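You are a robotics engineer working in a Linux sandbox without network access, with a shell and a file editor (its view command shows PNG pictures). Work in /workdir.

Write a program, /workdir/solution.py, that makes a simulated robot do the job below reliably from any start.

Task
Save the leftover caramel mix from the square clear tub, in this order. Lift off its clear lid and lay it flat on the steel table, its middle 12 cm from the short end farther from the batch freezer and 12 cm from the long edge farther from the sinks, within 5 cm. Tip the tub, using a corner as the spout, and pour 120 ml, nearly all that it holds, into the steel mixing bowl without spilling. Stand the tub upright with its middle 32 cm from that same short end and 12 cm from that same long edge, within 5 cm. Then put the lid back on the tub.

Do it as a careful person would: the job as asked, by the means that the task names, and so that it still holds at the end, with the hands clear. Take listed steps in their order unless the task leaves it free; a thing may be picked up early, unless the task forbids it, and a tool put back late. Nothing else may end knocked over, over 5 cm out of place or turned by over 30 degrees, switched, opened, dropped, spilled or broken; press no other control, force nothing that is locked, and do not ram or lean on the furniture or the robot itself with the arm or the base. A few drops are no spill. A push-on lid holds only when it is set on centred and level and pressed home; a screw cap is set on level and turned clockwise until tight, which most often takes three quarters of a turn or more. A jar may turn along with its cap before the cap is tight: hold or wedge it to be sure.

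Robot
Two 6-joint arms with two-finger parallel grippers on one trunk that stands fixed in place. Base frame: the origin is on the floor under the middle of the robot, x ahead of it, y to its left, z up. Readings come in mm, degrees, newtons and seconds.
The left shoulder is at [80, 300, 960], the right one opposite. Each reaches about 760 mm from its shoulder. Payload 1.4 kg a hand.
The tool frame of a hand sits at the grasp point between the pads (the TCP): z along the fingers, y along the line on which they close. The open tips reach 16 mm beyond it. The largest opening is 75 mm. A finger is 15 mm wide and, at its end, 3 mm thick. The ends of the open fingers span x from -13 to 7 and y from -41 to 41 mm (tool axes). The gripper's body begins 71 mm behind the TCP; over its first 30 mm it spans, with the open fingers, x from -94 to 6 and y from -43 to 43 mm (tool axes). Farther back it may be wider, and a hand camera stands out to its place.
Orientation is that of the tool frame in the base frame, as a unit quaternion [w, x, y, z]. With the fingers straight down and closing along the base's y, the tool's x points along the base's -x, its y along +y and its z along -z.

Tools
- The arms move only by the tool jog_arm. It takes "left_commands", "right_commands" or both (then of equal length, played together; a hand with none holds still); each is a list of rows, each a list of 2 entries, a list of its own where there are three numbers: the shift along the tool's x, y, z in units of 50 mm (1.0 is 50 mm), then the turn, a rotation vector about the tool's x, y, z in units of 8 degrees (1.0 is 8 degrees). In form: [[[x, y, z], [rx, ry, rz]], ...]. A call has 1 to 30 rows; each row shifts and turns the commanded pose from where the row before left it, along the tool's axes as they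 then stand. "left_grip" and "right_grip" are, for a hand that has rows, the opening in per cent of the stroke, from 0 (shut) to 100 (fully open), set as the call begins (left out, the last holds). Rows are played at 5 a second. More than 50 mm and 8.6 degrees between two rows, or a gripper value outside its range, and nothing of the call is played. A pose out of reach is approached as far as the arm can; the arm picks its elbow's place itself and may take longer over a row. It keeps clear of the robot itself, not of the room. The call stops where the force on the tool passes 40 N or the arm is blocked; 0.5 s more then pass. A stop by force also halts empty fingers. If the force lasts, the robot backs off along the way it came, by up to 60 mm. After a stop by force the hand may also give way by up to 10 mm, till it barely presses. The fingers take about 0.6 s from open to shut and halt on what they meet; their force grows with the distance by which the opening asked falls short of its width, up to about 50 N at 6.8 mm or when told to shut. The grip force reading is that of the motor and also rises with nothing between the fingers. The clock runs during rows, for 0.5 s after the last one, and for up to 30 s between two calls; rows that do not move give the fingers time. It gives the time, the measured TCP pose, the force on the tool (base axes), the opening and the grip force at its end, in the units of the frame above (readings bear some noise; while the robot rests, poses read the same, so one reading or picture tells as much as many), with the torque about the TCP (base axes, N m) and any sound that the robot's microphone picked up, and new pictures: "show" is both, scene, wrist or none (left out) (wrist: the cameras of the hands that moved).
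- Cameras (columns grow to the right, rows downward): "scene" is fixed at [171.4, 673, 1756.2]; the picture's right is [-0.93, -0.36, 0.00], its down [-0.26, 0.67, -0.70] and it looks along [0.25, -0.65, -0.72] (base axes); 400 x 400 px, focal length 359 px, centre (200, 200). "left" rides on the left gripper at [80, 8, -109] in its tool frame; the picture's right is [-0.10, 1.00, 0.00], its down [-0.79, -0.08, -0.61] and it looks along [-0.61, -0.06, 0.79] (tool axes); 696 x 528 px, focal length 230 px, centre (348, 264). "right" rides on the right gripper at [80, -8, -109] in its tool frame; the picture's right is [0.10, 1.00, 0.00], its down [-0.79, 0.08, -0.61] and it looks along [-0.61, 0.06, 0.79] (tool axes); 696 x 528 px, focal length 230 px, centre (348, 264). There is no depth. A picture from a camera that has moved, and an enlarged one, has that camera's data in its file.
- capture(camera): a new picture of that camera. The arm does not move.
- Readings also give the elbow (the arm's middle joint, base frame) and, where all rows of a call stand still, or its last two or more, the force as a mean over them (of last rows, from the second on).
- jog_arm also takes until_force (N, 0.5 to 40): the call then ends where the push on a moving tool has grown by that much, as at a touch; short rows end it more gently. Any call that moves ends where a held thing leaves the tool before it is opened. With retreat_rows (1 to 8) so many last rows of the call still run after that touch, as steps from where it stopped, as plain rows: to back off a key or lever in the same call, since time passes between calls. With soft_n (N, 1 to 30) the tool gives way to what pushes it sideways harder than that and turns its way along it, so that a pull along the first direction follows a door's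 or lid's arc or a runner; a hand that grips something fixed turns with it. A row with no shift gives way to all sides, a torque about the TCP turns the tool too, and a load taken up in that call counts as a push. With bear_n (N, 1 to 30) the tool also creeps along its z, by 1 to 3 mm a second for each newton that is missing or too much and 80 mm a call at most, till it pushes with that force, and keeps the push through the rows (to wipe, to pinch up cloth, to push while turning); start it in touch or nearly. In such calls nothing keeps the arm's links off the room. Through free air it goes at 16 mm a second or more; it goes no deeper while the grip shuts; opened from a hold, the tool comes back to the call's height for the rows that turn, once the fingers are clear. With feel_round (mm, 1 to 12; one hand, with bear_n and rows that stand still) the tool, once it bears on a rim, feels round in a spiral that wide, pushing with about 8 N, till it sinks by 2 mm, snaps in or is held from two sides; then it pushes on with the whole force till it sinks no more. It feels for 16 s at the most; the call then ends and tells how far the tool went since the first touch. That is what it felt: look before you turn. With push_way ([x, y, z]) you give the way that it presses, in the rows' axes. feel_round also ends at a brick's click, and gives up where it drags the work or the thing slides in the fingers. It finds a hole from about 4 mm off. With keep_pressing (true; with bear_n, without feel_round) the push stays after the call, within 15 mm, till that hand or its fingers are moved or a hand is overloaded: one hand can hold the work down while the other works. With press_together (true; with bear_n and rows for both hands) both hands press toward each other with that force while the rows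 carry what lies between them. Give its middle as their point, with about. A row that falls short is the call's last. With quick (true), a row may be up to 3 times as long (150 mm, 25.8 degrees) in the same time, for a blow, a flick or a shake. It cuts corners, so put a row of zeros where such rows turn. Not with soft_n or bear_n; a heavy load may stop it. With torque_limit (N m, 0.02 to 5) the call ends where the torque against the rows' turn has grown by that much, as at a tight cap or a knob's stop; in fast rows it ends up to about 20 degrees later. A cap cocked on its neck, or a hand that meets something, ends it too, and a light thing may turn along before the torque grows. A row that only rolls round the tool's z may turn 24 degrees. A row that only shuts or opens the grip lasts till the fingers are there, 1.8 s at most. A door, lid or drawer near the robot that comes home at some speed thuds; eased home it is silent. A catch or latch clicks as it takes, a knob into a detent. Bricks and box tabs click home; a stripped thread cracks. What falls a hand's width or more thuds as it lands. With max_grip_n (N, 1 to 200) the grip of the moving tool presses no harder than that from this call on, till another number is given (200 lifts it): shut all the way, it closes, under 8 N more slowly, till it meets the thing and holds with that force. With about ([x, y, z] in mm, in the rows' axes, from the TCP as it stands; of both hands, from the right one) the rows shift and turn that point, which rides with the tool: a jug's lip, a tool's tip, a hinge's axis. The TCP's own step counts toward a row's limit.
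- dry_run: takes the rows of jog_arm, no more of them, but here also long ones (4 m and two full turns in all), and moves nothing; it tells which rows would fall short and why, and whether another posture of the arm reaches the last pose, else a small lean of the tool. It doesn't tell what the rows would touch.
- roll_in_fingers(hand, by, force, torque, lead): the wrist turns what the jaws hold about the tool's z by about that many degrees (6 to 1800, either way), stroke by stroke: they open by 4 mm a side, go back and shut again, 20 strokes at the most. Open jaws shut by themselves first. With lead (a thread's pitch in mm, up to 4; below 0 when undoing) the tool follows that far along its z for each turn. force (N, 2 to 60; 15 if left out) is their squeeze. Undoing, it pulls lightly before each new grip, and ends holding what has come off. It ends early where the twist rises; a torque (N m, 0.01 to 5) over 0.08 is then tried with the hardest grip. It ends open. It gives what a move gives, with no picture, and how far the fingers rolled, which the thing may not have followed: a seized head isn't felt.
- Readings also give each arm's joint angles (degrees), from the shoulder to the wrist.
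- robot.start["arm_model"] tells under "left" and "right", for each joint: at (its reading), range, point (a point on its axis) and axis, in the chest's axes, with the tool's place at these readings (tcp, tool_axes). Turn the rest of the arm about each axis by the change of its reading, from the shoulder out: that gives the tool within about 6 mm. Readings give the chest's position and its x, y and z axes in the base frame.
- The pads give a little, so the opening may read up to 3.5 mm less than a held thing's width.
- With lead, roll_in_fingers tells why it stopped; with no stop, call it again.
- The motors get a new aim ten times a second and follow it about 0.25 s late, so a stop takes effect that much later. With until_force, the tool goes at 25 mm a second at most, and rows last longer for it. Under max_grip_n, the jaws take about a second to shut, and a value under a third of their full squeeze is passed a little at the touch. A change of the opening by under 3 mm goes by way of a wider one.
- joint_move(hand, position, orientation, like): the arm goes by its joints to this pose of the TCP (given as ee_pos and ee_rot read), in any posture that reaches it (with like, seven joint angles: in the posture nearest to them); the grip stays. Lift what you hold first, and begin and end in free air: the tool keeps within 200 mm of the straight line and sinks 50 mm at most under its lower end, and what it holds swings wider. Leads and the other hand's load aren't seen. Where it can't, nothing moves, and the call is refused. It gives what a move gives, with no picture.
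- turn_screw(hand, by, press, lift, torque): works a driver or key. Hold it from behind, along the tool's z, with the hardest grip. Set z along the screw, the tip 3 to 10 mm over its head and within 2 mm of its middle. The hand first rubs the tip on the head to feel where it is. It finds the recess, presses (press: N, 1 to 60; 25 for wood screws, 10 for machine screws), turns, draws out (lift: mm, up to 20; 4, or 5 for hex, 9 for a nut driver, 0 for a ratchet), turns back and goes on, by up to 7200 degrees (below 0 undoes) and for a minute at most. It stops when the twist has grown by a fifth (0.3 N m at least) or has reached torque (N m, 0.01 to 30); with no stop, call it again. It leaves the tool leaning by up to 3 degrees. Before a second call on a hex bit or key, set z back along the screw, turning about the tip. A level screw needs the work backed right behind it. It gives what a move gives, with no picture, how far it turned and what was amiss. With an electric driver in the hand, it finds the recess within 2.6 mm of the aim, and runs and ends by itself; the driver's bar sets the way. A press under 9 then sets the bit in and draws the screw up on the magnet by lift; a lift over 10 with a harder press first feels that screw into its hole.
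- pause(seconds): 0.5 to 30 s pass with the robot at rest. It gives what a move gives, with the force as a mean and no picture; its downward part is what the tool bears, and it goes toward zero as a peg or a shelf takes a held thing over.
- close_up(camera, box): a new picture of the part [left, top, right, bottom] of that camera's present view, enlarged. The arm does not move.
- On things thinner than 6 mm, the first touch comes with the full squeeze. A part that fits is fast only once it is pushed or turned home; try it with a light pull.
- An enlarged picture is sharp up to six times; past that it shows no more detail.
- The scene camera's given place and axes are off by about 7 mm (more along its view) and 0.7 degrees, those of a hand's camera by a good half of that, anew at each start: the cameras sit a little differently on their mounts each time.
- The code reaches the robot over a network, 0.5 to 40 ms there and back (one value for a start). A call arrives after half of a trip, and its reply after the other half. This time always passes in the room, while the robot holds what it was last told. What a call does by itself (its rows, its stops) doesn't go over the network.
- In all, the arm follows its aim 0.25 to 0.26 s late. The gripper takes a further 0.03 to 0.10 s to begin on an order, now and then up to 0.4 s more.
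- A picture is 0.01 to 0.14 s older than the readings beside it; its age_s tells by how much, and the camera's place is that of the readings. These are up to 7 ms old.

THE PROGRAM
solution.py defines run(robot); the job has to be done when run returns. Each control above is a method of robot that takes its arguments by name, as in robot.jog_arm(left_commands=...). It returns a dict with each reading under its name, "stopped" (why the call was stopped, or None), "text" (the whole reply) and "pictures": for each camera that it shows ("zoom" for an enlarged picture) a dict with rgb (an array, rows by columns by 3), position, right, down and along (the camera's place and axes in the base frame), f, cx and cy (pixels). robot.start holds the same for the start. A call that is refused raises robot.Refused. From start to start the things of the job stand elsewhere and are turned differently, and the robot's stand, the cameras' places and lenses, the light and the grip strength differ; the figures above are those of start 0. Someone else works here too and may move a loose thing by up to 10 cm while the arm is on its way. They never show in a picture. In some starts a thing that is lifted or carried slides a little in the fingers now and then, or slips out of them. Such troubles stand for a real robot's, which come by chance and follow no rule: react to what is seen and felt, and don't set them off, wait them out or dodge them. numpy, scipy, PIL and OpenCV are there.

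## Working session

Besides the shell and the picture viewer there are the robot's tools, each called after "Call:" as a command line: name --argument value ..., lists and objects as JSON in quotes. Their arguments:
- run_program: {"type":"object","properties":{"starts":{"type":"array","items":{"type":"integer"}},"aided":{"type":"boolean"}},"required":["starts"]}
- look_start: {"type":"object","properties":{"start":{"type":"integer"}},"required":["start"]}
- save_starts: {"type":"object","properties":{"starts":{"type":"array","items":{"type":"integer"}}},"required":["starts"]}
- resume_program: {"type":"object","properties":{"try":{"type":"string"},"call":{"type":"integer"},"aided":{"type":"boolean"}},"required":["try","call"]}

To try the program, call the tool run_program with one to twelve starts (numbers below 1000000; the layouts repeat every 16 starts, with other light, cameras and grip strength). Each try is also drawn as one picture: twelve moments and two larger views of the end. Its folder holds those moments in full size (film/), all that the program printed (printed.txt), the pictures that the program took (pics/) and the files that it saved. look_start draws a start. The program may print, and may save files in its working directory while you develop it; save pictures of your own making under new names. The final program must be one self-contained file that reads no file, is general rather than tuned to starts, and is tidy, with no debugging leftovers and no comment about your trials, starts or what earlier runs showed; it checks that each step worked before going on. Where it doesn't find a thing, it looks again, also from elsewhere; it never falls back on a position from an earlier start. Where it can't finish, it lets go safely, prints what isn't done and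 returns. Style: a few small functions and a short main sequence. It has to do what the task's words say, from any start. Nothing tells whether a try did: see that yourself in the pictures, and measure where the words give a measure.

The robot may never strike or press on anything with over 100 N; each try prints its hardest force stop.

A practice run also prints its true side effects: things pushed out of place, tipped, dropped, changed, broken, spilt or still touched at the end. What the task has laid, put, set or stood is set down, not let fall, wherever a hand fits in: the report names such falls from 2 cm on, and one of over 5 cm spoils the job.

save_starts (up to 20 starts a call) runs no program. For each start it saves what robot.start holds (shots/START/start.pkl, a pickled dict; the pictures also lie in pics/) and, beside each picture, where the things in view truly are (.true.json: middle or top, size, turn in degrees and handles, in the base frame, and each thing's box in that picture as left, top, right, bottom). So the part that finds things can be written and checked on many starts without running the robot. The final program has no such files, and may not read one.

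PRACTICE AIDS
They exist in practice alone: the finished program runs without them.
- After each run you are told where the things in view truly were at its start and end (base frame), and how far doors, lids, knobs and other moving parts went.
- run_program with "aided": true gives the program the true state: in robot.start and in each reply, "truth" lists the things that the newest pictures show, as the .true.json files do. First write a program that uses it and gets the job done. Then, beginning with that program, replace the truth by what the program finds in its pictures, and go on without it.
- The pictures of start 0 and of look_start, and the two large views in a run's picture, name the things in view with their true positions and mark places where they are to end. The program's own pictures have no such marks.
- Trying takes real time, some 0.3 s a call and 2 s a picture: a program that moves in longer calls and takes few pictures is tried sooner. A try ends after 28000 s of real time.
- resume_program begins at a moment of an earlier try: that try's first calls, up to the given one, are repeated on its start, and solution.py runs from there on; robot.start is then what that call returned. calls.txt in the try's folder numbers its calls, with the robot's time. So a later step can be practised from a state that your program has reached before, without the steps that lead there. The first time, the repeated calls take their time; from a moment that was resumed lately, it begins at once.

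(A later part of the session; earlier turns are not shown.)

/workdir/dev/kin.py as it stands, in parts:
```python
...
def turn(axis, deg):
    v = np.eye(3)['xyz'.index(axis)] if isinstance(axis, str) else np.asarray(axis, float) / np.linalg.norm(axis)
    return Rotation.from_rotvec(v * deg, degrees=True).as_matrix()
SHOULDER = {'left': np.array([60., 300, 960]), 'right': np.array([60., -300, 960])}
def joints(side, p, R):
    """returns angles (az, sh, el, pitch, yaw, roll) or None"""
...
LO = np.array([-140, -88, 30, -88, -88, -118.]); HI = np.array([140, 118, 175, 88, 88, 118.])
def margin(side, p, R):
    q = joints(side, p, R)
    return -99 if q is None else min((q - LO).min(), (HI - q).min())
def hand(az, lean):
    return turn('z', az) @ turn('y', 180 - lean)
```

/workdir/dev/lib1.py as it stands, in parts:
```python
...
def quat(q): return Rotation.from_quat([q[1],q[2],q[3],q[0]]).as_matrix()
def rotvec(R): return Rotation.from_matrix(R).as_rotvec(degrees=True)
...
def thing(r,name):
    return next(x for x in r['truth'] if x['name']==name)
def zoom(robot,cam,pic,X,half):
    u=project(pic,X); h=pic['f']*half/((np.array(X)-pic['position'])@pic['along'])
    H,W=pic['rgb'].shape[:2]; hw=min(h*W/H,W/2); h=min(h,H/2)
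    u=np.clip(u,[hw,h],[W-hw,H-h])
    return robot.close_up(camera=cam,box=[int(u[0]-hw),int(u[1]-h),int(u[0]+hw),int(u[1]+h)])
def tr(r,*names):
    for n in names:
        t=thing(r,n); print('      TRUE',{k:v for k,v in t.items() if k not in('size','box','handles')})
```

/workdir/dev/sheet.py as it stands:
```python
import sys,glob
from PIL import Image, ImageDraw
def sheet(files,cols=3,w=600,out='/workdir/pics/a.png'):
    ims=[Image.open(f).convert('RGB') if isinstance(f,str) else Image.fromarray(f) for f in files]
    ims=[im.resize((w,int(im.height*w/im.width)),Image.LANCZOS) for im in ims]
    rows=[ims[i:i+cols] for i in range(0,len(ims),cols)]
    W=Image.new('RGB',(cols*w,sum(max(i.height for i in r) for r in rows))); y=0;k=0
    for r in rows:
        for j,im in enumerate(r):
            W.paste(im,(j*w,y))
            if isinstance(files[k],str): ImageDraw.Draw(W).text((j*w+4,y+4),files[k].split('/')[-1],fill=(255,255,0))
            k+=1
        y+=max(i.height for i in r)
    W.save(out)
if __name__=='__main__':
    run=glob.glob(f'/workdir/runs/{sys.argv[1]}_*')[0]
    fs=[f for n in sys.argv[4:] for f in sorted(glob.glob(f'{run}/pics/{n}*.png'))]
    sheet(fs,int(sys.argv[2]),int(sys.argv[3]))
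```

View /workdir/pics/a.png

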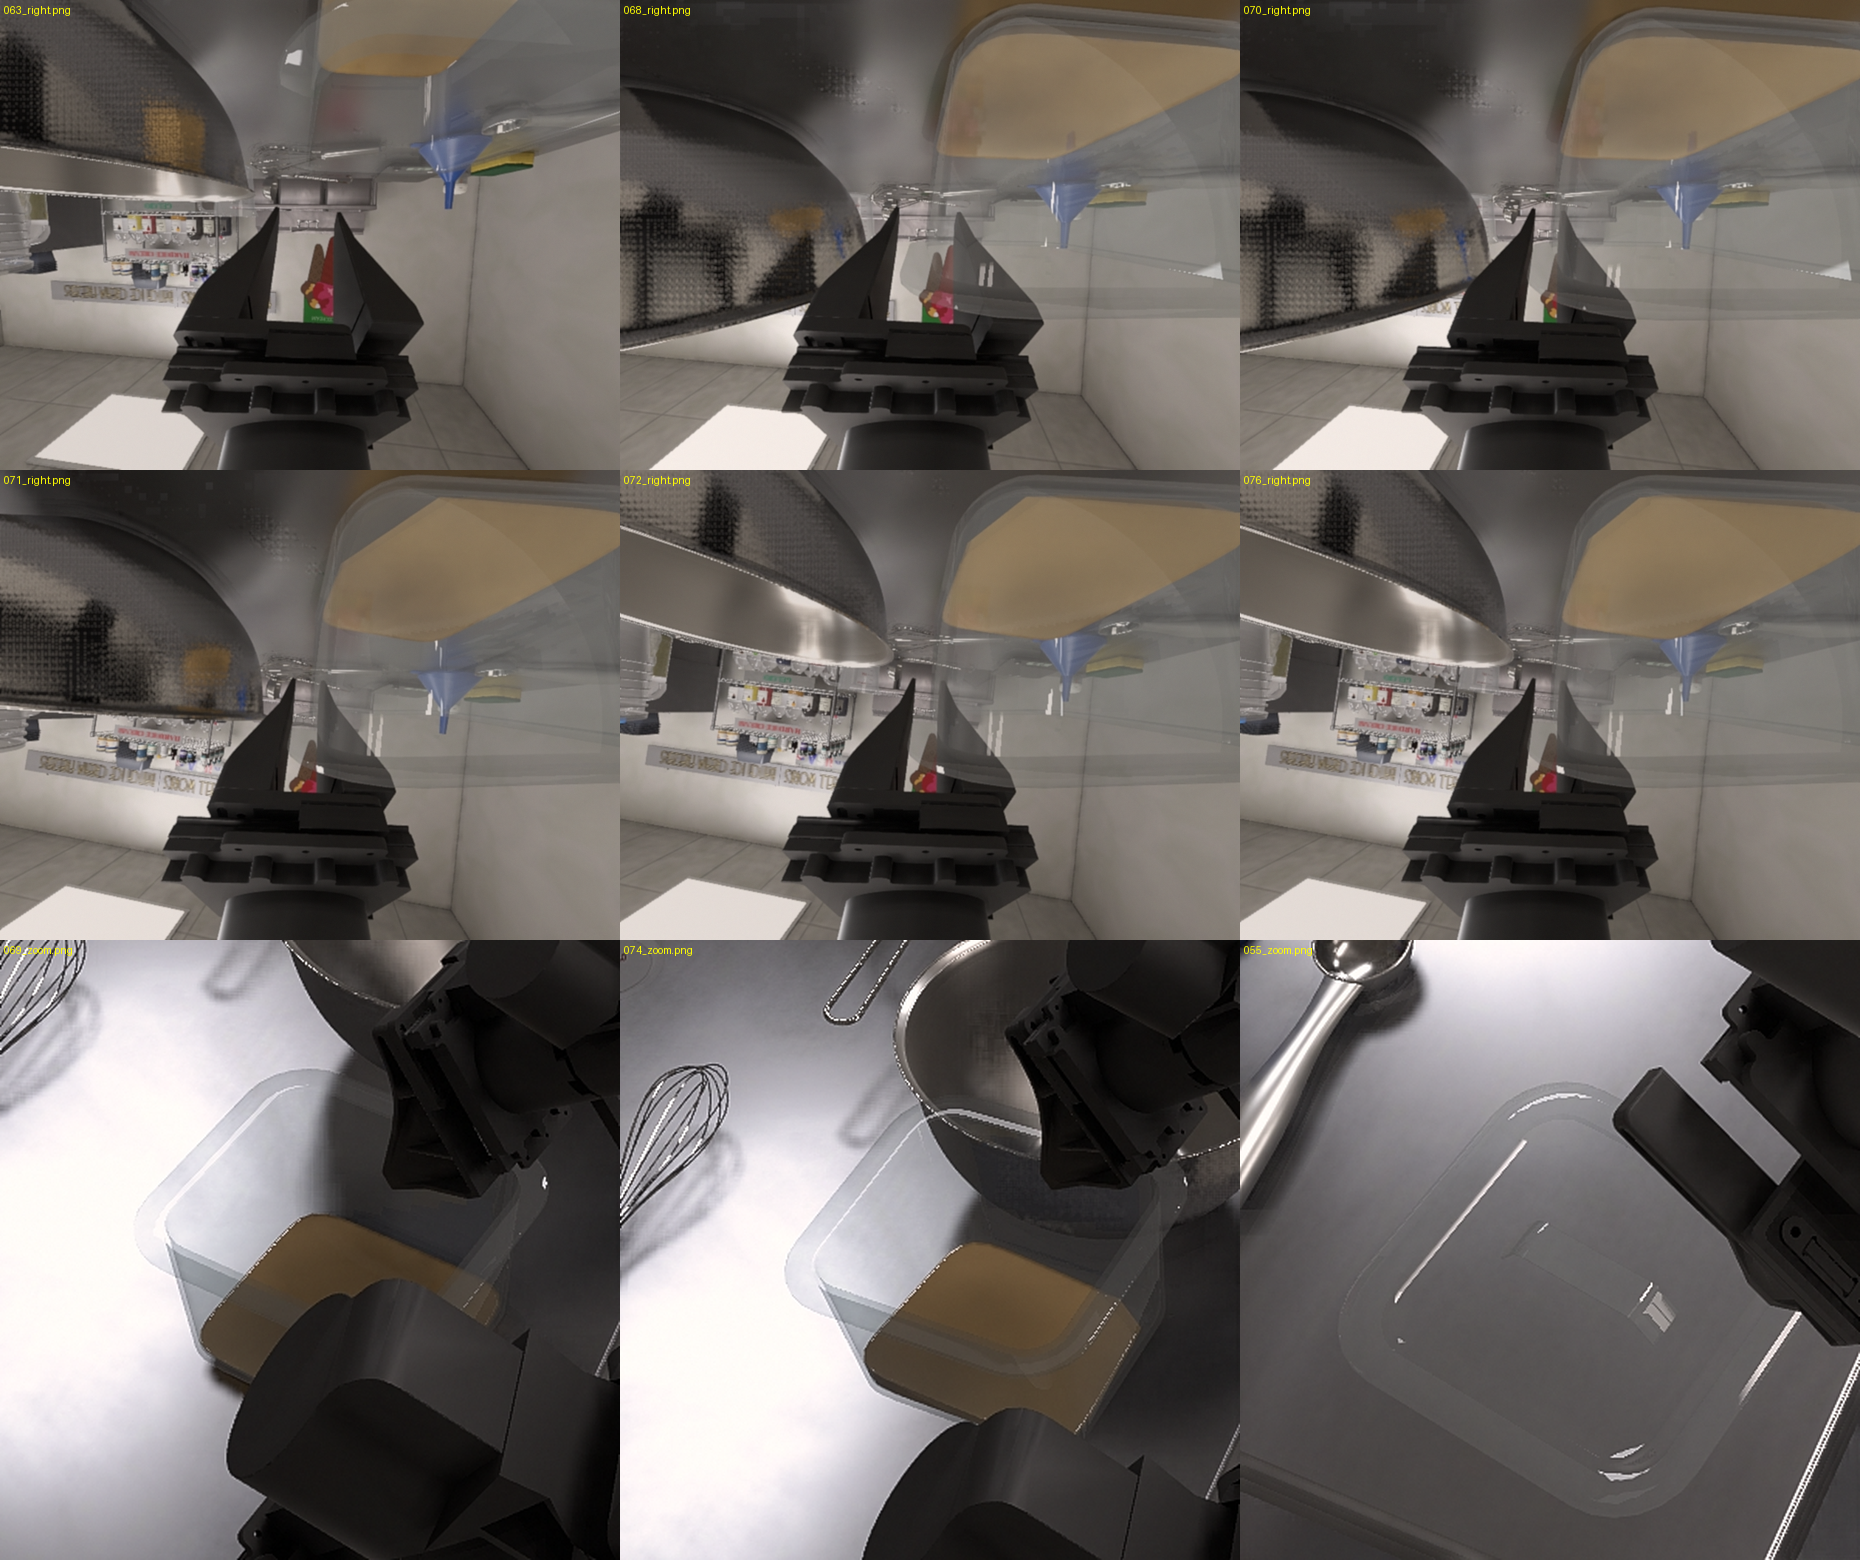

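```bash
cd /workdir/dev; cat > t2.py <<'EOF'
import pickle,json
from kin import *
np.set_printoptions(precision=0,suppress=True,linewidth=150)
corn=np.array([[sx*a,sy*b,z] for sx in(-1,1) for sy in (-1,1) for a,b,z in((60,54,0),(80,73,100))])
def pour_pose(b,psi,th,s,sp,lean):
    # tub frame u fwd, hand on side s (y = s*73); spout signs sp
    d=np.array([sp[0],sp[1],0.]); d/=np.linalg.norm(d)
    T=turn('z',psi)@turn('y',th)@turn('z',-np.degrees(np.arctan2(d[1],d[0])))
    S=np.array([sp[0]*74,sp[1]*67,100.])
    low=((corn-S)@T.T)[:,2].min()
    tgt=np.array([b[0],b[1],1040-low])-turn('z',psi)@[15,0,0]
    o=tgt-T@S
    return o+T@[0,s*73,78],T@hand(0,lean)
for i in range(16):
    t={x['name']:x for x in json.load(open(f'../shots/{i}/pics/000_scene.true.json'))['things']}
    c=np.array(t['clear tub']['centre']); y=(t['clear tub']['yaw']+45)%90-45
    b=t['steel mixing bowl']['centre']; e=t['prep table front edge']['top']; goal=np.array([e[0]-4,e[1]+235,0])
    print(i,c,y,b,goal)
    for side in ['right','left']:
      for s in (-1,1):
        out=[]
        for lean in (45,55,65):
            pick=max(min(margin(side,np.r_[(c+turn('z',a)@[0,s*73,0])[:2],z],hand(a,lean)) for z in (968,1050)) for a in (y,y+90,y-90))
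            pl=max((min(margin(side,goal+turn('z',a)@[0,s*73,0]+[0,0,z],hand(a,lean)) for z in (968,1020)),a) for a in range(-60,70,10))
            po=[]
            for sp in ((1,s),(-1,-s)):
                po.append(max((min(margin(side,*pour_pose(b,psi,th,s,sp,lean)) for th in (45,60,80,100)),psi) for psi in range(-180,180,10)))
            out.append(f'L{lean} pick{pick:4.0f} place{pl[0]:4.0f} pourA{po[0][0]:4.0f}@{po[0][1]:4d} B{po[1][0]:4.0f}')
        print('  ',side[0],f'{s:2d}',' | '.join(out))
EOF
python3 t2.py
```

```text
0 [514.  12. 940.] -9.0 [530.0, -240.0, 952.0] [500. 100.   0.]
   r -1 L45 pick  27 place  19 pourA  16@ -90 B  -1 | L55 pick  45 place  42 pourA  23@ -80 B -10 | L65 pick  45 place  58 pourA  31@ -70 B -16
   r  1 L45 pick  26 place  17 pourA  16@ 110 B  -1 | L55 pick  43 place  41 pourA  23@  90 B -10 | L65 pick  42 place  57 pourA  31@  90 B -16
   l -1 L45 pick   2 place  56 pourA -99@ 170 B -99 | L55 pick  24 place  67 pourA -99@ 170 B -99 | L65 pick  44 place  61 pourA -99@ 170 B -99
   l  1 L45 pick  36 place  56 pourA -99@ 170 B -99 | L55 pick  54 place  66 pourA -99@ 170 B -99 | L65 pick  63 place  60 pourA -99@ 170 B -99
1 [594.  71. 940.] 2.0 [639.0, -260.0, 952.0] [650. 150.   0.]
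   r -1 L45 pick -99 place -99 pourA -99@ 170 B   5 | L55 pick -11 place -99 pourA -99@ 170 B  -1 | L65 pick  28 place -99 pourA   7@ -80 B  -6
   r  1 L45 pick -99 place -99 pourA -99@ 170 B   6 | L55 pick -99 place -99 pourA -99@ 170 B  -1 | L65 pick -99 place -99 pourA   8@  80 B  -6
   l -1 L45 pick -99 place   9 pourA -99@ 170 B -99 | L55 pick  -5 place  36 pourA -99@ 170 B -99 | L65 pick  23 place  53 pourA -99@ 170 B -99
   l  1 L45 pick  15 place   9 pourA -99@ 170 B -99 | L55 pick  40 place  36 pourA -99@ 170 B -99 | L65 pick  56 place  53 pourA -99@ 170 B -99
2 [509. -10. 940.] 2.0 [530.0, -240.0, 952.0] [500. 100.   0.]
   r -1 L45 pick  38 place  19 pourA  16@ -90 B  -1 | L55 pick  55 place  42 pourA  23@ -80 B -10 | L65 pick  60 place  58 pourA  31@ -70 B -16
   r  1 L45 pick  16 place  17 pourA  16@ 110 B  -1 | L55 pick  30 place  41 pourA  23@  90 B -10 | L65 pick  36 place  57 pourA  31@  90 B -16
   l -1 L45 pick  22 place  56 pourA -99@ 170 B -99 | L55 pick  38 place  67 pourA -99@ 170 B -99 | L65 pick  35 place  61 pourA -99@ 170 B -99
   l  1 L45 pick  32 place  56 pourA -99@ 170 B -99 | L55 pick  50 place  66 pourA -99@ 170 B -99 | L65 pick  53 place  60 pourA -99@ 170 B -99
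3 [560.  54. 940.] -5.0 [440.0, -279.0, 952.0] [450. 100.   0.]
   r -1 L45 pick -99 place  37 pourA  19@-100 B   1 | L55 pick  21 place  55 pourA  23@ -80 B -10 | L65 pick  41 place  68 pourA  28@ -80 B -18
   r  1 L45 pick -99 place  34 pourA  19@ 100 B   1 | L55 pick  10 place  53 pourA  23@  90 B -10 | L65 pick  34 place  68 pourA  27@  90 B -18
   l -1 L45 pick -99 place  57 pourA -99@ 170 B -99 | L55 pick  17 place  61 pourA -99@ 170 B -99 | L65 pick  39 place  54 pourA -99@ 170 B  -1
   l  1 L45 pick  27 place  57 pourA -99@ 170 B -99 | L55 pick  48 place  63 pourA -99@ 170 B -99 | L65 pick  63 place  52 pourA -99@ 170 B  -1
4 [589. -56. 940.] -10.0 [586.0, -355.0, 952.0] [600. 100.   0.]
   r -1 L45 pick  13 place -99 pourA   2@-100 B   2 | L55 pick  38 place -99 pourA  18@ -90 B  -6 | L65 pick  54 place  27 pourA  28@ -90 B -11
   r  1 L45 pick -99 place -99 pourA   2@  90 B   2 | L55 pick  21 place -99 pourA  18@  80 B  -6 | L65 pick  34 place  27 pourA  27@  80 B -11
   l -1 L45 pick -99 place  30 pourA -99@ 170 B -99 | L55 pick -99 place  49 pourA -99@ 170 B -99 | L65 pick -99 place  63 pourA -99@ 170 B -99
   l  1 L45 pick -99 place  30 pourA -99@ 170 B -99 | L55 pick   9 place  49 pourA -99@ 170 B -99 | L65 pick  36 place  64 pourA -99@ 170 B -99
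5 [558.  53. 940.] 4.0 [439.0, -251.0, 952.0] [450. 100.   0.]
   r -1 L45 pick -99 place  37 pourA  19@ -90 B   1 | L55 pick  26 place  55 pourA  23@ -80 B -10 | L65 pick  46 place  68 pourA  27@ -80 B -18
   r  1 L45 pick -99 place  34 pourA  19@ 110 B   1 | L55 pick -99 place  53 pourA  23@  90 B -10 | L65 pick  20 place  68 pourA  28@  90 B -18
   l -1 L45 pick   8 place  57 pourA -99@ 170 B -99 | L55 pick  26 place  61 pourA -99@ 170 B -99 | L65 pick  30 place  54 pourA -99@ 170 B   9
   l  1 L45 pick  29 place  57 pourA -99@ 170 B -99 | L55 pick  48 place  63 pourA -99@ 170 B -99 | L65 pick  60 place  52 pourA -99@ 170 B   8
6 [430. -33. 940.] -8.0 [442.0, -298.0, 952.0] [450.  50.   0.]
   r -1 L45 pick  39 place  49 pourA  19@-100 B   1 | L55 pick  50 place  65 pourA  23@ -90 B -10 | L65 pick  43 place  67 pourA  29@ -80 B -18
   r  1 L45 pick  37 place  48 pourA  19@ 100 B   1 | L55 pick  48 place  64 pourA  23@  90 B -10 | L65 pick  41 place  66 pourA  28@  80 B -18
   l -1 L45 pick  25 place  56 pourA -99@ 170 B -99 | L55 pick  37 place  66 pourA -99@ 170 B -99 | L65 pick  43 place  57 pourA -99@ 170 B -99
   l  1 L45 pick  43 place  57 pourA -99@ 170 B -99 | L55 pick  60 place  65 pourA -99@ 170 B -99 | L65 pick  54 place  57 pourA -99@ 170 B -99
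7 [452.  83. 940.] -7.0 [485.0, -267.0, 952.0] [500. 150.   0.]
   r -1 L45 pick  23 place -99 pourA  19@-100 B  -2 | L55 pick  41 place  26 pourA  24@ -80 B -11 | L65 pick  37 place  46 pourA  30@ -80 B -18
   r  1 L45 pick  31 place -99 pourA  19@ 110 B  -2 | L55 pick  49 place  24 pourA  24@  90 B -11 | L65 pick  50 place  44 pourA  30@  90 B -18
   l -1 L45 pick  39 place  57 pourA -99@ 170 B -99 | L55 pick  57 place  67 pourA -99@ 170 B -99 | L65 pick  52 place  56 pourA -99@ 170 B -99
   l  1 L45 pick  49 place  56 pourA -99@ 170 B -99 | L55 pick  53 place  68 pourA -99@ 170 B -99 | L65 pick  42 place  57 pourA -99@ 170 B -99
8 [614.   4. 940.] 1.0 [595.0, -320.0, 952.0] [600. 100.   0.]
   r -1 L45 pick -99 place -99 pourA  -8@-100 B   2 | L55 pick  14 place -99 pourA  16@ -80 B  -6 | L65 pick  38 place  27 pourA  29@ -80 B -11
   r  1 L45 pick -99 place -99 pourA  -7@  90 B   2 | L55 pick -99 place -99 pourA  16@  80 B  -5 | L65 pick -99 place  27 pourA  28@  80 B -11
   l -1 L45 pick -99 place  30 pourA -99@ 170 B -99 | L55 pick -99 place  49 pourA -99@ 170 B -99 | L65 pick  -3 place  63 pourA -99@ 170 B -99
   l  1 L45 pick -99 place  30 pourA -99@ 170 B -99 | L55 pick  16 place  49 pourA -99@ 170 B -99 | L65 pick  39 place  64 pourA -99@ 170 B -99
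9 [555.  -7. 940.] 6.0 [495.0, -253.0, 952.0] [500. 100.   0.]
   r -1 L45 pick  19 place  19 pourA  18@ -90 B  -2 | L55 pick  42 place  42 pourA  24@ -80 B -11 | L65 pick  58 place  58 pourA  30@ -80 B -18
   r  1 L45 pick -99 place  17 pourA  18@ 110 B  -2 | L55 pick  -0 place  41 pourA  24@  90 B -11 | L65 pick  27 place  57 pourA  31@  90 B -17
   l -1 L45 pick  -6 place  56 pourA -99@ 170 B -99 | L55 pick  25 place  67 pourA -99@ 170 B -99 | L65 pick  36 place  61 pourA -99@ 170 B -99
   l  1 L45 pick  12 place  56 pourA -99@ 170 B -99 | L55 pick  36 place  66 pourA -99@ 170 B -99 | L65 pick  52 place  60 pourA -99@ 170 B -99
10 [470.   3. 940.] 1.0 [490.0, -293.0, 952.0] [500. 100.   0.]
   r -1 L45 pick  41 place  19 pourA  19@-100 B  -1 | L55 pick  58 place  42 pourA  23@ -90 B -11 | L65 pick  54 place  58 pourA  31@ -80 B -18
   r  1 L45 pick  25 place  17 pourA  19@ 100 B  -1 | L55 pick  39 place  41 pourA  24@  90 B -11 | L65 pick  39 place  57 pourA  31@  80 B -18
   l -1 L45 pick  27 place  56 pourA -99@ 170 B -99 | L55 pick  41 place  67 pourA -99@ 170 B -99 | L65 pick  38 place  61 pourA -99@ 170 B -99
   l  1 L45 pick  41 place  56 pourA -99@ 170 B -99 | L55 pick  58 place  66 pourA -99@ 170 B -99 | L65 pick  52 place  60 pourA -99@ 170 B -99
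11 [458.  20. 940.] 4.0 [530.0, -240.0, 952.0] [500. 100.   0.]
   r -1 L45 pick  42 place  19 pourA  16@ -90 B  -1 | L55 pick  59 place  42 pourA  23@ -80 B -10 | L65 pick  55 place  58 pourA  31@ -70 B -16
   r  1 L45 pick  25 place  17 pourA  16@ 110 B  -1 | L55 pick  38 place  41 pourA  23@  90 B -10 | L65 pick  40 place  57 pourA  31@  90 B -16
   l -1 L45 pick  31 place  56 pourA -99@ 170 B -99 | L55 pick  44 place  67 pourA -99@ 170 B -99 | L65 pick  38 place  61 pourA -99@ 170 B -99
   l  1 L45 pick  41 place  56 pourA -99@ 170 B -99 | L55 pick  55 place  66 pourA -99@ 170 B -99 | L65 pick  49 place  60 pourA -99@ 170 B -99
12 [566. -16. 940.] 8.0 [490.0, -297.0, 952.0] [500. 100.   0.]
   r -1 L45 pick  15 place  19 pourA  19@-100 B  -1 | L55 pick  40 place  42 pourA  24@ -90 B -11 | L65 pick  57 place  58 pourA  31@ -80 B -18
   r  1 L45 pick -99 place  17 pourA  19@ 100 B  -1 | L55 pick  -5 place  41 pourA  24@  90 B -11 | L65 pick  29 place  57 pourA  31@  80 B -18
   l -1 L45 pick -99 place  56 pourA -99@ 170 B -99 | L55 pick  20 place  67 pourA -99@ 170 B -99 | L65 pick  39 place  61 pourA -99@ 170 B -99
   l  1 L45 pick  -3 place  56 pourA -99@ 170 B -99 | L55 pick  29 place  66 pourA -99@ 170 B -99 | L65 pick  47 place  60 pourA -99@ 170 B -99
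13 [515.  88. 940.] -5.0 [445.0, -277.0, 952.0] [450. 150.   0.]
   r -1 L45 pick -99 place  19 pourA  19@-100 B   0 | L55 pick  25 place  42 pourA  23@ -80 B -10 | L65 pick  43 place  57 pourA  28@ -80 B -18
   r  1 L45 pick -99 place  12 pourA  19@ 100 B   0 | L55 pick  25 place  38 pourA  23@  90 B -10 | L65 pick  44 place  55 pourA  28@  90 B -18
   l -1 L45 pick  22 place  57 pourA -99@ 170 B -99 | L55 pick  43 place  57 pourA -99@ 170 B -99 | L65 pick  56 place  52 pourA -99@ 170 B  -3
   l  1 L45 pick  47 place  57 pourA -99@ 170 B -99 | L55 pick  64 place  59 pourA -99@ 170 B -99 | L65 pick  54 place  51 pourA -99@ 170 B  -3
14 [459.  -5. 940.] -5.0 [530.0, -240.0, 952.0] [500. 100.   0.]
   r -1 L45 pick  39 place  19 pourA  16@ -90 B  -1 | L55 pick  53 place  42 pourA  23@ -80 B -10 | L65 pick  47 place  58 pourA  31@ -70 B -16
   r  1 L45 pick  33 place  17 pourA  16@ 110 B  -1 | L55 pick  47 place  41 pourA  23@  90 B -10 | L65 pick  39 place  57 pourA  31@  90 B -16
   l -1 L45 pick  22 place  56 pourA -99@ 170 B -99 | L55 pick  35 place  67 pourA -99@ 170 B -99 | L65 pick  44 place  61 pourA -99@ 170 B -99
   l  1 L45 pick  43 place  56 pourA -99@ 170 B -99 | L55 pick  61 place  66 pourA -99@ 170 B -99 | L65 pick  55 place  60 pourA -99@ 170 B -99
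15 [617.  35. 940.] 6.0 [530.0, -240.0, 952.0] [500. 100.   0.]
   r -1 L45 pick -99 place  19 pourA  16@ -90 B  -1 | L55 pick  -5 place  42 pourA  23@ -80 B -10 | L65 pick  30 place  58 pourA  31@ -70 B -16
   r  1 L45 pick -99 place  17 pourA  16@ 110 B  -1 | L55 pick -99 place  41 pourA  23@  90 B -10 | L65 pick -99 place  57 pourA  31@  90 B -16
   l -1 L45 pick -99 place  56 pourA -99@ 170 B -99 | L55 pick -99 place  67 pourA -99@ 170 B -99 | L65 pick  16 place  61 pourA -99@ 170 B -99
   l  1 L45 pick -99 place  56 pourA -99@ 170 B -99 | L55 pick  23 place  66 pourA -99@ 170 B -99 | L65 pick  43 place  60 pourA -99@ 170 B -99
```

```bash
cd /workdir; cat >> dev/kin.py <<'EOF'
def pose(side, q):
    az, sh, el, pitch, yaw, roll = q
    a = np.radians([sh, sh + el - 13.75, sh + el + pitch]); L = np.array([264, 252.3, 74])
    R = turn('z', az) @ turn('y', sh + el + pitch) @ turn('x', yaw) @ turn('z', roll)
    w = turn('z', az) @ [20 + L @ np.sin(a), 0, L @ np.cos(a)]
    return SHOULDER[side] + w - R @ [-43.7, 0, -166.3], R
EOF
cat > dev/lib2.py <<'EOF'
class Arm:
    def __init__(s,robot,side):
        s.robot=robot; s.side=side; s.read(robot.start); s.cp=s.p.copy(); s.cR=s.R.copy(); s.off=np.zeros(6); s.tp=s.p.copy(); s.tR=s.R.copy()
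    def read(s,r):
        s.r=r; s.p=np.array(r[s.side+'_ee_pos'],float); s.R=quat(r[s.side+'_ee_rot'])
        s.gap=r[s.side+'_finger_gap']; s.F=np.array(r[s.side+'_contact_force']); s.q=joints(s.side,s.p,s.R)
        s.M=np.array(r[s.side+'_moment']); s.g=r[s.side+'_grasp_force']
    def path(s,poses,step=30,spin=6,grip=None,still=0,learn=1.0,**kw):
        way=[];p0,R0=s.tp,s.tR
        for p,R in poses:
            p=np.array(p,float); w=rotvec(R0.T@R)
            n=int(max(1,np.ceil(np.linalg.norm(p-p0)/step),np.ceil(np.linalg.norm(w)/spin)))
            for k in range(1,n+1):
                way.append((p0+(p-p0)*k/n,R0@Rotation.from_rotvec(w*k/n,degrees=True).as_matrix()))
            p0,R0=p,R
        s.tp,s.tR=p0,R0
        rows=[];cp,cR=s.cp,s.cR
        for p,R in way:
            q=joints(s.side,p,R)
            if q is None or margin(s.side,p,R)<-3: raise RuntimeError(f'unreachable {p} {q}')
            p,R=pose(s.side,np.clip(q+s.off,LO+[0,1,-8,1,1,1],HI-1))
            w=rotvec(cR.T@R); n=int(max(1,np.ceil(np.linalg.norm(p-cp)/48),np.ceil(np.linalg.norm(w)/8)))
            d=(p-cp)/n
            for k in range(n):
                rows.append([(cR.T@d/50).tolist(),(w/n/8).tolist()]); cR=cR@Rotation.from_rotvec(w/n,degrees=True).as_matrix(); cp=cp+d
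        rows+=[[[0,0,0],[0,0,0]]]*still
        if grip is not None: kw[s.side+'_grip']=grip
        for i in range(0,len(rows),30):
            r=s.robot.jog_arm(**{s.side+'_commands':rows[i:i+30]},**kw)
            if r['stopped']: break
        s.cp=cp; s.cR=cR; s.read(r)
        lag=joints(s.side,cp,cR)-s.q
        print(s.side[0],'to',s.tp,'err',s.p-s.tp,'rot',rotvec(s.R@s.tR.T),'lag',lag,'gap',s.gap,r['stopped'] or '')
        if r['stopped']: s.cp=s.p.copy(); s.cR=s.R.copy(); s.tp=s.p.copy(); s.tR=s.R.copy()
        else: s.off=s.off+learn*(lag-s.off)
        for l in r['text'].split('\n'):
            if 'reach' in l or 'sound' in l or 'heard' in l: print('   ',l)
        return r
    def move(s,p,R=None,**kw): return s.path([(p,s.tR if R is None else R)],**kw)
    def settle(s,p,R=None,n=2,**kw):
        r=s.move(p,R,**kw)
        for i in range(n): r=s.move(p,R,still=1)
        return r
EOF
sed -i '/^class Arm/,/^def thing/{/^def thing/!d}' dev/lib1.py
cat dev/kin.py dev/lib1.py dev/lib2.py > solution.py; cat >> solution.py <<'EOF'
corn=np.array([[sx*a,sy*b,z] for sx in(-1,1) for sy in (-1,1) for a,b,z in((60,54,0),(80,73,100))])
def pour_pose(b,psi,th,s,sp,lean,du):
    d=np.array([sp[0],sp[1],0.]); d/=np.linalg.norm(d)
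    T=turn('z',psi)@turn('y',th)@turn('z',-np.degrees(np.arctan2(d[1],d[0])))
    S=np.array([sp[0]*74,sp[1]*67,100.])
    low=((corn-S)@T.T)[:,2].min()
    tgt=np.array([b[0],b[1],1045-low])-turn('z',psi)@[15,0,0]
    o=tgt-T@S
    return o+T@[du,s*73,75],T@hand(0,lean)
def run(robot):
    r=robot.capture(camera='scene'); sc=r['pictures']['scene']
    t=thing(r,'clear tub'); c=np.array(t['centre']); yaw=(t['yaw']+45)%90-45
    b=np.array(thing(r,'steel mixing bowl')['centre'])
    e=thing(r,'prep table front edge')['top']; corner=np.array([e[0]-124,e[1]+555,890])
    A=Arm(robot,'right')
    lean=64; du=10
    R=hand(yaw,lean); T=turn('z',yaw)
    g=c+T@[du,-73,0]; g[2]=973
    A.move([A.cp[0],A.cp[1],1015])
    r=A.move([330,-250,1170],hand(15,35))
    r=A.settle(g+[0,0,90],R,grip=45,n=1)
    r=A.settle(g,R,step=10); r=robot.capture(camera='right'); tr(r,'clear tub')
    r=A.move(g,grip=0,still=5,show='wrist',learn=0); tr(r,'clear tub')
    for dz in (15,30,50,90,150):
        r=A.move(g+[0,0,dz],step=10,show='wrist'); tr(r,'clear tub')
    P=lambda th,psi=-80: pour_pose(b,psi,th,-1,(1,-1),lean,du)
    r=A.path([P(0,-60),P(20,-70)],step=20,spin=4,show='wrist'); tr(r,'clear tub')
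    for th in (40,50,58,66,74,82,90,98):
        r=A.move(*P(th),step=10,spin=2,show='wrist'); tr(r,'clear tub')
        zoom(robot,'scene',sc,b+[0,30,80],200)
    for k in range(3):
        r=robot.pause(seconds=2)
        robot.capture(camera='right');zoom(robot,'scene',sc,b+[0,30,80],200)
    print(r['text'],r['truth'])
    r=A.path([P(70),P(40),P(20,-70),P(0,-60)],step=25,spin=5,show='wrist'); tr(r,'clear tub')
    az=10; G=corner+[120,-320,0]+turn('z',az)@[du,-73,83]
    r=A.settle(G+[0,0,140],hand(az,lean),n=1)
    r=A.settle(G+[0,0,25],n=1); r=robot.capture(camera='right'); tr(r,'clear tub')
    for dz in (15,5,-5,-15,-25):
        r=A.move(G+[0,0,dz],step=5,learn=0,show='wrist'); tr(r,'clear tub')
    r=A.move(A.tp,grip=45,still=3,show='wrist'); tr(r,'clear tub')
    r=A.move(G+[0,0,120],step=15,show='wrist'); tr(r,'clear tub')
    r=A.move([330,-250,1170],hand(25,35),show='wrist')
    zoom(robot,'scene',sc,b+[0,30,80],200);zoom(robot,'scene',sc,G,200)
EOF
```

```text
(no output)
```

Call:
resume_program --try "runs/004_start0" --call 46 --aided true

```text
start 0: the program ran to its end; ended at 114 s after 57 calls; force stops 0; side effects: none; picture: runs/006_start0/film.png
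truly, at the start (base frame, mm): pan lid middle [514.0, 12.0, 996.0], turned -8.0 degrees; prep table front edge top [504.0, -135.0, 890.0], turned -90.0 degrees; clear tub middle [514.0, 12.0, 940.0], turned -9.0 degrees; steel mixing bowl middle [530.0, -240.0, 952.0], turned -90.0 degrees; ice cream scoop middle [675.0, 260.0, 903.0], turned -86.0 degrees
truly, at the end (base frame, mm): pan lid middle [501.0, 301.0, 899.0], turned -9.0 degrees; prep table front edge top [504.0, -135.0, 890.0], turned -90.0 degrees; clear tub middle [504.0, 108.0, 940.0], turned 11.0 degrees; steel mixing bowl middle [530.0, -240.0, 952.0], turned -90.0 degrees; ice cream scoop middle [675.0, 260.0, 903.0], turned -86.0 degrees
 1129.0]}
r to [ 522.5   29.8 1113. ] err [-1.2 -2.5  1.9] rot [ 0.2 -0.6 -0.4] lag [ 0.1 -0.4 -2.4 -3.1 -0.3  0.7] gap 16.6 
r to [ 522.5   29.8 1113. ] err [-0.1  1.6  0.7] rot [ 0.2 -0.1  0.4] lag [ 0.1 -0.4 -2.4 -2.8  0.   0.9] gap 16.6 
r to [522.5  29.8 998. ] err [1.  2.6 0.8] rot [-0.5  0.5  0.1] lag [-0.1 -1.2 -0.6 -4.5 -0.   0.9] gap 16.6 
r to [522.5  29.8 998. ] err [-0.6  0.9 -7.6] rot [-0.7  0.7  0.1] lag [-0.2 -2.  -0.5 -4.8 -0.   1. ] gap 16.6 
      TRUE {'name': 'clear tub', 'centre': [499.0, 104.0, 956.0], 'yaw': 11.0, 'tilt': 3, 'foot_top_z': [902.0, 1010.0]}
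r to [522.5  29.8 988. ] err [ 0.5 -0.  -0.7] rot [-0.1  0.2  0.1] lag [-0.1 -2.2 -0.2 -5.2  0.2  1. ] gap 16.6 
      TRUE {'name': 'clear tub', 'centre': [500.0, 104.0, 953.0], 'yaw': 11.0, 'tilt': 2, 'foot_top_z': [899.0, 1007.0]}
r to [522.5  29.8 978. ] err [ 0.7 -0.   4.4] rot [ 0.4 -0.4  0.1] lag [-0.1 -1.6 -0.5 -4.5  0.1  1.1] gap 16.6 
      TRUE {'name': 'clear tub', 'centre': [501.0, 104.0, 949.0], 'yaw': 11.0, 'tilt': 2, 'foot_top_z': [895.0, 1004.0]}
r to [522.5  29.8 968. ] err [ 0.2 -0.4  9. ] rot [ 0.7 -0.8  0.1] lag [-0.1 -1.  -0.6 -4.6  0.1  1.1] gap 16.6 
      TRUE {'name': 'clear tub', 'centre': [501.0, 104.0, 945.0], 'yaw': 11.0, 'tilt': 2, 'foot_top_z': [890.0, 999.0]}
r to [522.5  29.8 958. ] err [ 1.4  1.  16.8] rot [ 1.3 -1.5  0.1] lag [-0.2 -0.5 -0.2 -4.4 -0.   1.1] gap 16.6 
      TRUE {'name': 'clear tub', 'centre': [502.0, 105.0, 943.0], 'yaw': 11.0, 'tilt': 3, 'foot_top_z': [888.0, 999.0]}
r to [522.5  29.8 948. ] err [ 3.6  3.4 26.1] rot [ 2.5 -2.6  0.1] lag [-0.2  0.   0.1 -3.8  0.1  1. ] gap 16.6 
      TRUE {'name': 'clear tub', 'centre': [505.0, 108.0, 944.0], 'yaw': 11.0, 'tilt': 4, 'foot_top_z': [889.0, 1000.0]}
r to [522.5  29.8 948. ] err [ 2.8  4.  26. ] rot [ 2.3 -2.6  0.4] lag [-0.3  0.1 -0.  -3.7  0.2  1.2] gap 33.7 
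    right hand out of reach, approached as far as the arm can: row 1 (row 1: the arm can't take that pose from this posture; short by 0.0 mm and 4.0 degrees)
      TRUE {'name': 'clear tub', 'centre': [504.0, 108.0, 940.0], 'yaw': 11.0, 'tilt': 0, 'foot_top_z': [890.0, 990.0]}
r to [ 522.5   29.8 1093. ] err [14.2 11.  13.3] rot [ 0.  -0.2  0.2] lag [-0.1 -6.  12.3 -9.7  0.5  1.5] gap 33.7 
      TRUE {'name': 'clear tub', 'centre': [504.0, 108.0, 940.0], 'yaw': 11.0, 'tilt': 0, 'foot_top_z': [890.0, 990.0]}
r to [ 330. -250. 1170.] err [16.   9.3  6. ] rot [-2.7 -0.8 -1.1] lag [ -4.1 -10.1  17.7 -10.2  -4.7  -1.1] gap 33.7
```

```bash
cd /workdir; cut -c1-150 runs/006_start0/printed.txt | grep -v "^left\|^chest\|^right_" | sed "s/'name': //; s/'foot_top_z'//" | head -42; python3 - <<'EOF'
import sys,glob; sys.path.insert(0,'dev')
from sheet import sheet
fs=sorted(glob.glob('runs/006_start0/pics/*.png'))
z=[f for f in fs if 'zoom' in f]; r=[f for f in fs if 'right' in f]
sheet(z[:10]+z[-2:],4,450,'pics/a.png'); sheet([r[i] for i in (1,6,7,8,10,11,12,13,14,15,18,-1)],4,480,'pics/b.png')
EOF
```

```text
r to [ 289.4 -377.  1015. ] err [ 0.4  0.7 -3.3] rot [0.1 0.5 0.1] lag [-0.2 -0.4 -0.4  0.3 -0.  -0.1] gap 74.9 
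r to [ 330. -250. 1170.] err [-4.7 -0.7  1. ] rot [0.1 0.3 0.3] lag [-0.   0.1 -0.4 -0.5  0.4  0.3] gap 74.9 
r to [ 510.5  -63.7 1063. ] err [-0.5 -5.3  2.6] rot [-0.   0.2 -0.2] lag [ 0.5  0.7 -0.6 -1.   0.6  0.4] gap 33.7 
r to [ 510.5  -63.7 1063. ] err [2.1 3.1 3.6] rot [ 0.7 -0.8  0. ] lag [ 0.4  0.6 -0.1 -0.3  0.5  0.3] gap 33.7 
r to [510.5 -63.7 973. ] err [-0.2  2.5  3.7] rot [ 0.3 -0.4 -0.1] lag [ 0.   0.6  0.4 -0.5  0.1 -0. ] gap 33.7 
r to [510.5 -63.7 973. ] err [0.2 1.2 0.7] rot [ 0.2 -0.4 -0.2] lag [-0.1  0.6  0.4 -0.2 -0.2 -0.2] gap 33.7 
r to [510.5 -63.7 973. ] err [-1.2  2.  -1.7] rot [0.1 0.2 0.2] lag [-0.4  0.4  0.3 -0.2 -0.1 -0.4] gap 33.7 
      TRUE {'clear tub', 'centre': [512.0, 10.0, 940.0], 'yaw': -9.0, 'tilt': 0, : [890.0, 990.0]}
r to [510.5 -63.7 973. ] err [ 0.  -0.6 -2.5] rot [-0.2  0.2  0.2] lag [-0.3  0.3 -0.   0.2  0.1 -0.1] gap 16.7 
      TRUE {'clear tub', 'centre': [513.0, 12.0, 940.0], 'yaw': -8.0, 'tilt': 0, : [890.0, 990.0]}
r to [510.5 -63.7 988. ] err [ -0.6  -1.3 -14.9] rot [-0.6  0.8  0.2] lag [-0.2 -0.6 -1.3  1.6  0.1 -0.1] gap 16.7 
      TRUE {'clear tub', 'centre': [512.0, 11.0, 941.0], 'yaw': -8.0, 'tilt': 1, : [889.0, 993.0]}
r to [ 510.5  -63.7 1003. ] err [ -6.6  -6.2 -19.8] rot [-2.9  3.9  0.1] lag [-0.1 -1.9 -1.2 -2.   0.4 -0. ] gap 16.6 
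      TRUE {'clear tub', 'centre': [504.0, 4.0, 946.0], 'yaw': -8.0, 'tilt': 5, : [886.0, 1006.0]}
r to [ 510.5  -63.7 1023. ] err [ -7.7  -6.7 -18. ] rot [-3.3  3.4  0.8] lag [ 0.  -2.4 -2.4 -4.2  0.9  1.2] gap 16.6 
      TRUE {'clear tub', 'centre': [503.0, 2.0, 967.0], 'yaw': -8.0, 'tilt': 5, : [906.0, 1027.0]}
r to [ 510.5  -63.7 1063. ] err [ 0.2 -1.2  0. ] rot [-0.5  0.4  0.4] lag [ 0.2 -2.4 -2.2 -4.6  1.2  1.9] gap 16.6 
      TRUE {'clear tub', 'centre': [513.0, 10.0, 1029.0], 'yaw': -8.0, 'tilt': 2, : [977.0, 1081.0]}
r to [ 510.5  -63.7 1123. ] err [-3.3 -3.6 12.2] rot [ 0.8 -1.2  0.2] lag [ 0.3 -0.6 -2.7 -4.1  1.4  2.3] gap 16.6 
      TRUE {'clear tub', 'centre': [511.0, 9.0, 1104.0], 'yaw': -8.0, 'tilt': 1, : [1052.0, 1157.0]}
r to [ 462.3 -198.6 1123. ] err [-0.4 -1.5  3.4] rot [-1.1 -0.3 -0.7] lag [-0.1 -0.9 -1.8 -4.9 -0.2  2.3] gap 16.6 
      TRUE {'clear tub', 'centre': [482.0, -120.0, 1115.0], 'yaw': -23.0, 'tilt': 19, : [1030.0, 1200.0]}
r to [ 470.4 -187.1 1116.5] err [ 0.4 -1.6 -0.8] rot [-0.9 -0.  -0.7] lag [-0.4 -1.  -1.7 -5.1 -1.5  2.1] gap 16.6 
      TRUE {'clear tub', 'centre': [503.0, -112.0, 1128.0], 'yaw': -26.0, 'tilt': 39, : [1014.0, 1242.0]}
r to [ 470.7 -189.  1110. ] err [ 4.  -1.9 -3.7] rot [-0.5  0.6 -0.5] lag [-0.2 -2.2 -0.9 -5.5 -2.   2.1] gap 16.6 
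      TRUE {'clear tub', 'centre': [506.0, -117.0, 1130.0], 'yaw': -21.0, 'tilt': 49, : [1006.0, 1253.0]}
r to [ 471.2 -191.5 1103.3] err [ 0.8 -1.4  0.2] rot [-0.5 -0.2 -0.3] lag [-0.3 -2.2 -0.8 -5.4 -2.7  2.1] gap 16.6 
      TRUE {'clear tub', 'centre': [503.0, -123.0, 1136.0], 'yaw': -16.0, 'tilt': 57, : [1009.0, 1264.0]}
r to [ 471.8 -194.9 1095.5] err [ 0.8 -1.6  1.5] rot [-0.6 -0.3 -0.6] lag [-0.4 -2.  -0.6 -5.4 -3.6  1.9] gap 16.6 
      TRUE {'clear tub', 'centre': [503.0, -131.0, 1139.0], 'yaw': -10.0, 'tilt': 65, : [1010.0, 1268.0]}
r to [ 472.5 -199.  1086.7] err [ 2.5 -0.3  3. ] rot [ 0.2 -1.  -0.1] lag [-0.3 -1.8 -0.8 -4.4 -3.5  1.8] gap 16.6 
      TRUE {'clear tub', 'centre': [504.0, -140.0, 1141.0], 'yaw': -2.0, 'tilt': 73, : [1013.0, 1269.0]}
r to [ 473.4 -203.8 1090.5] err [ 0.  -0.2 10.3] rot [ 0.2 -1.5 -0.3] lag [-0.3 -0.9 -0.3 -4.  -3.5  1.3] gap 16.6 
      TRUE {'clear tub', 'centre': [501.0, -151.0, 1160.0], 'yaw': 5.0, 'tilt': 81, : [1034.0, 1285.0]}
r to [ 474.3 -209.2 1094.5] err [ 2.1 -0.3  2.8] rot [ 0.  -1.  -0.3] lag [-0.3 -0.6 -0.6 -2.9 -3.5  0.9] gap 16.6 
      TRUE {'clear tub', 'centre': [505.0, -164.0, 1162.0], 'yaw': 12.0, 'tilt': 89, : [1042.0, 1282.0]}
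r to [ 475.3 -215.1 1097.5] err [ 0.5 -0.5  1.4] rot [-0.3 -0.5 -0.2] lag [-0.3 -0.3 -0.6 -2.6 -3.8  0.9] gap 16.6 
      TRUE {'clear tub', 'centre': [505.0, -177.0, 1168.0], 'yaw': 20.0, 'tilt': 96, : [1044.0, 1291.0]}
time_s: 90.9
r to [ 459.1 -216.2 1120. ] err [ -1.1   8.1 -16.7] rot [1.1 3.5 2.9] lag [ 0.1 -1.4 -0.9 -4.1  0.3  0.7] gap 16.6 
      TRUE {'clear tub', 'centre': [464.0, -134.0, 1074.0], 'yaw': -11.0, 'tilt': 3, : [1018.0, 1129.0]}
r to [ 522.5   29.8 1113. ] err [-1.2 -2.5  1.9] rot [ 0.2 -0.6 -0.4] lag [ 0.1 -0.4 -2.4 -3.1 -0.3  0.7] gap 16.6 
```

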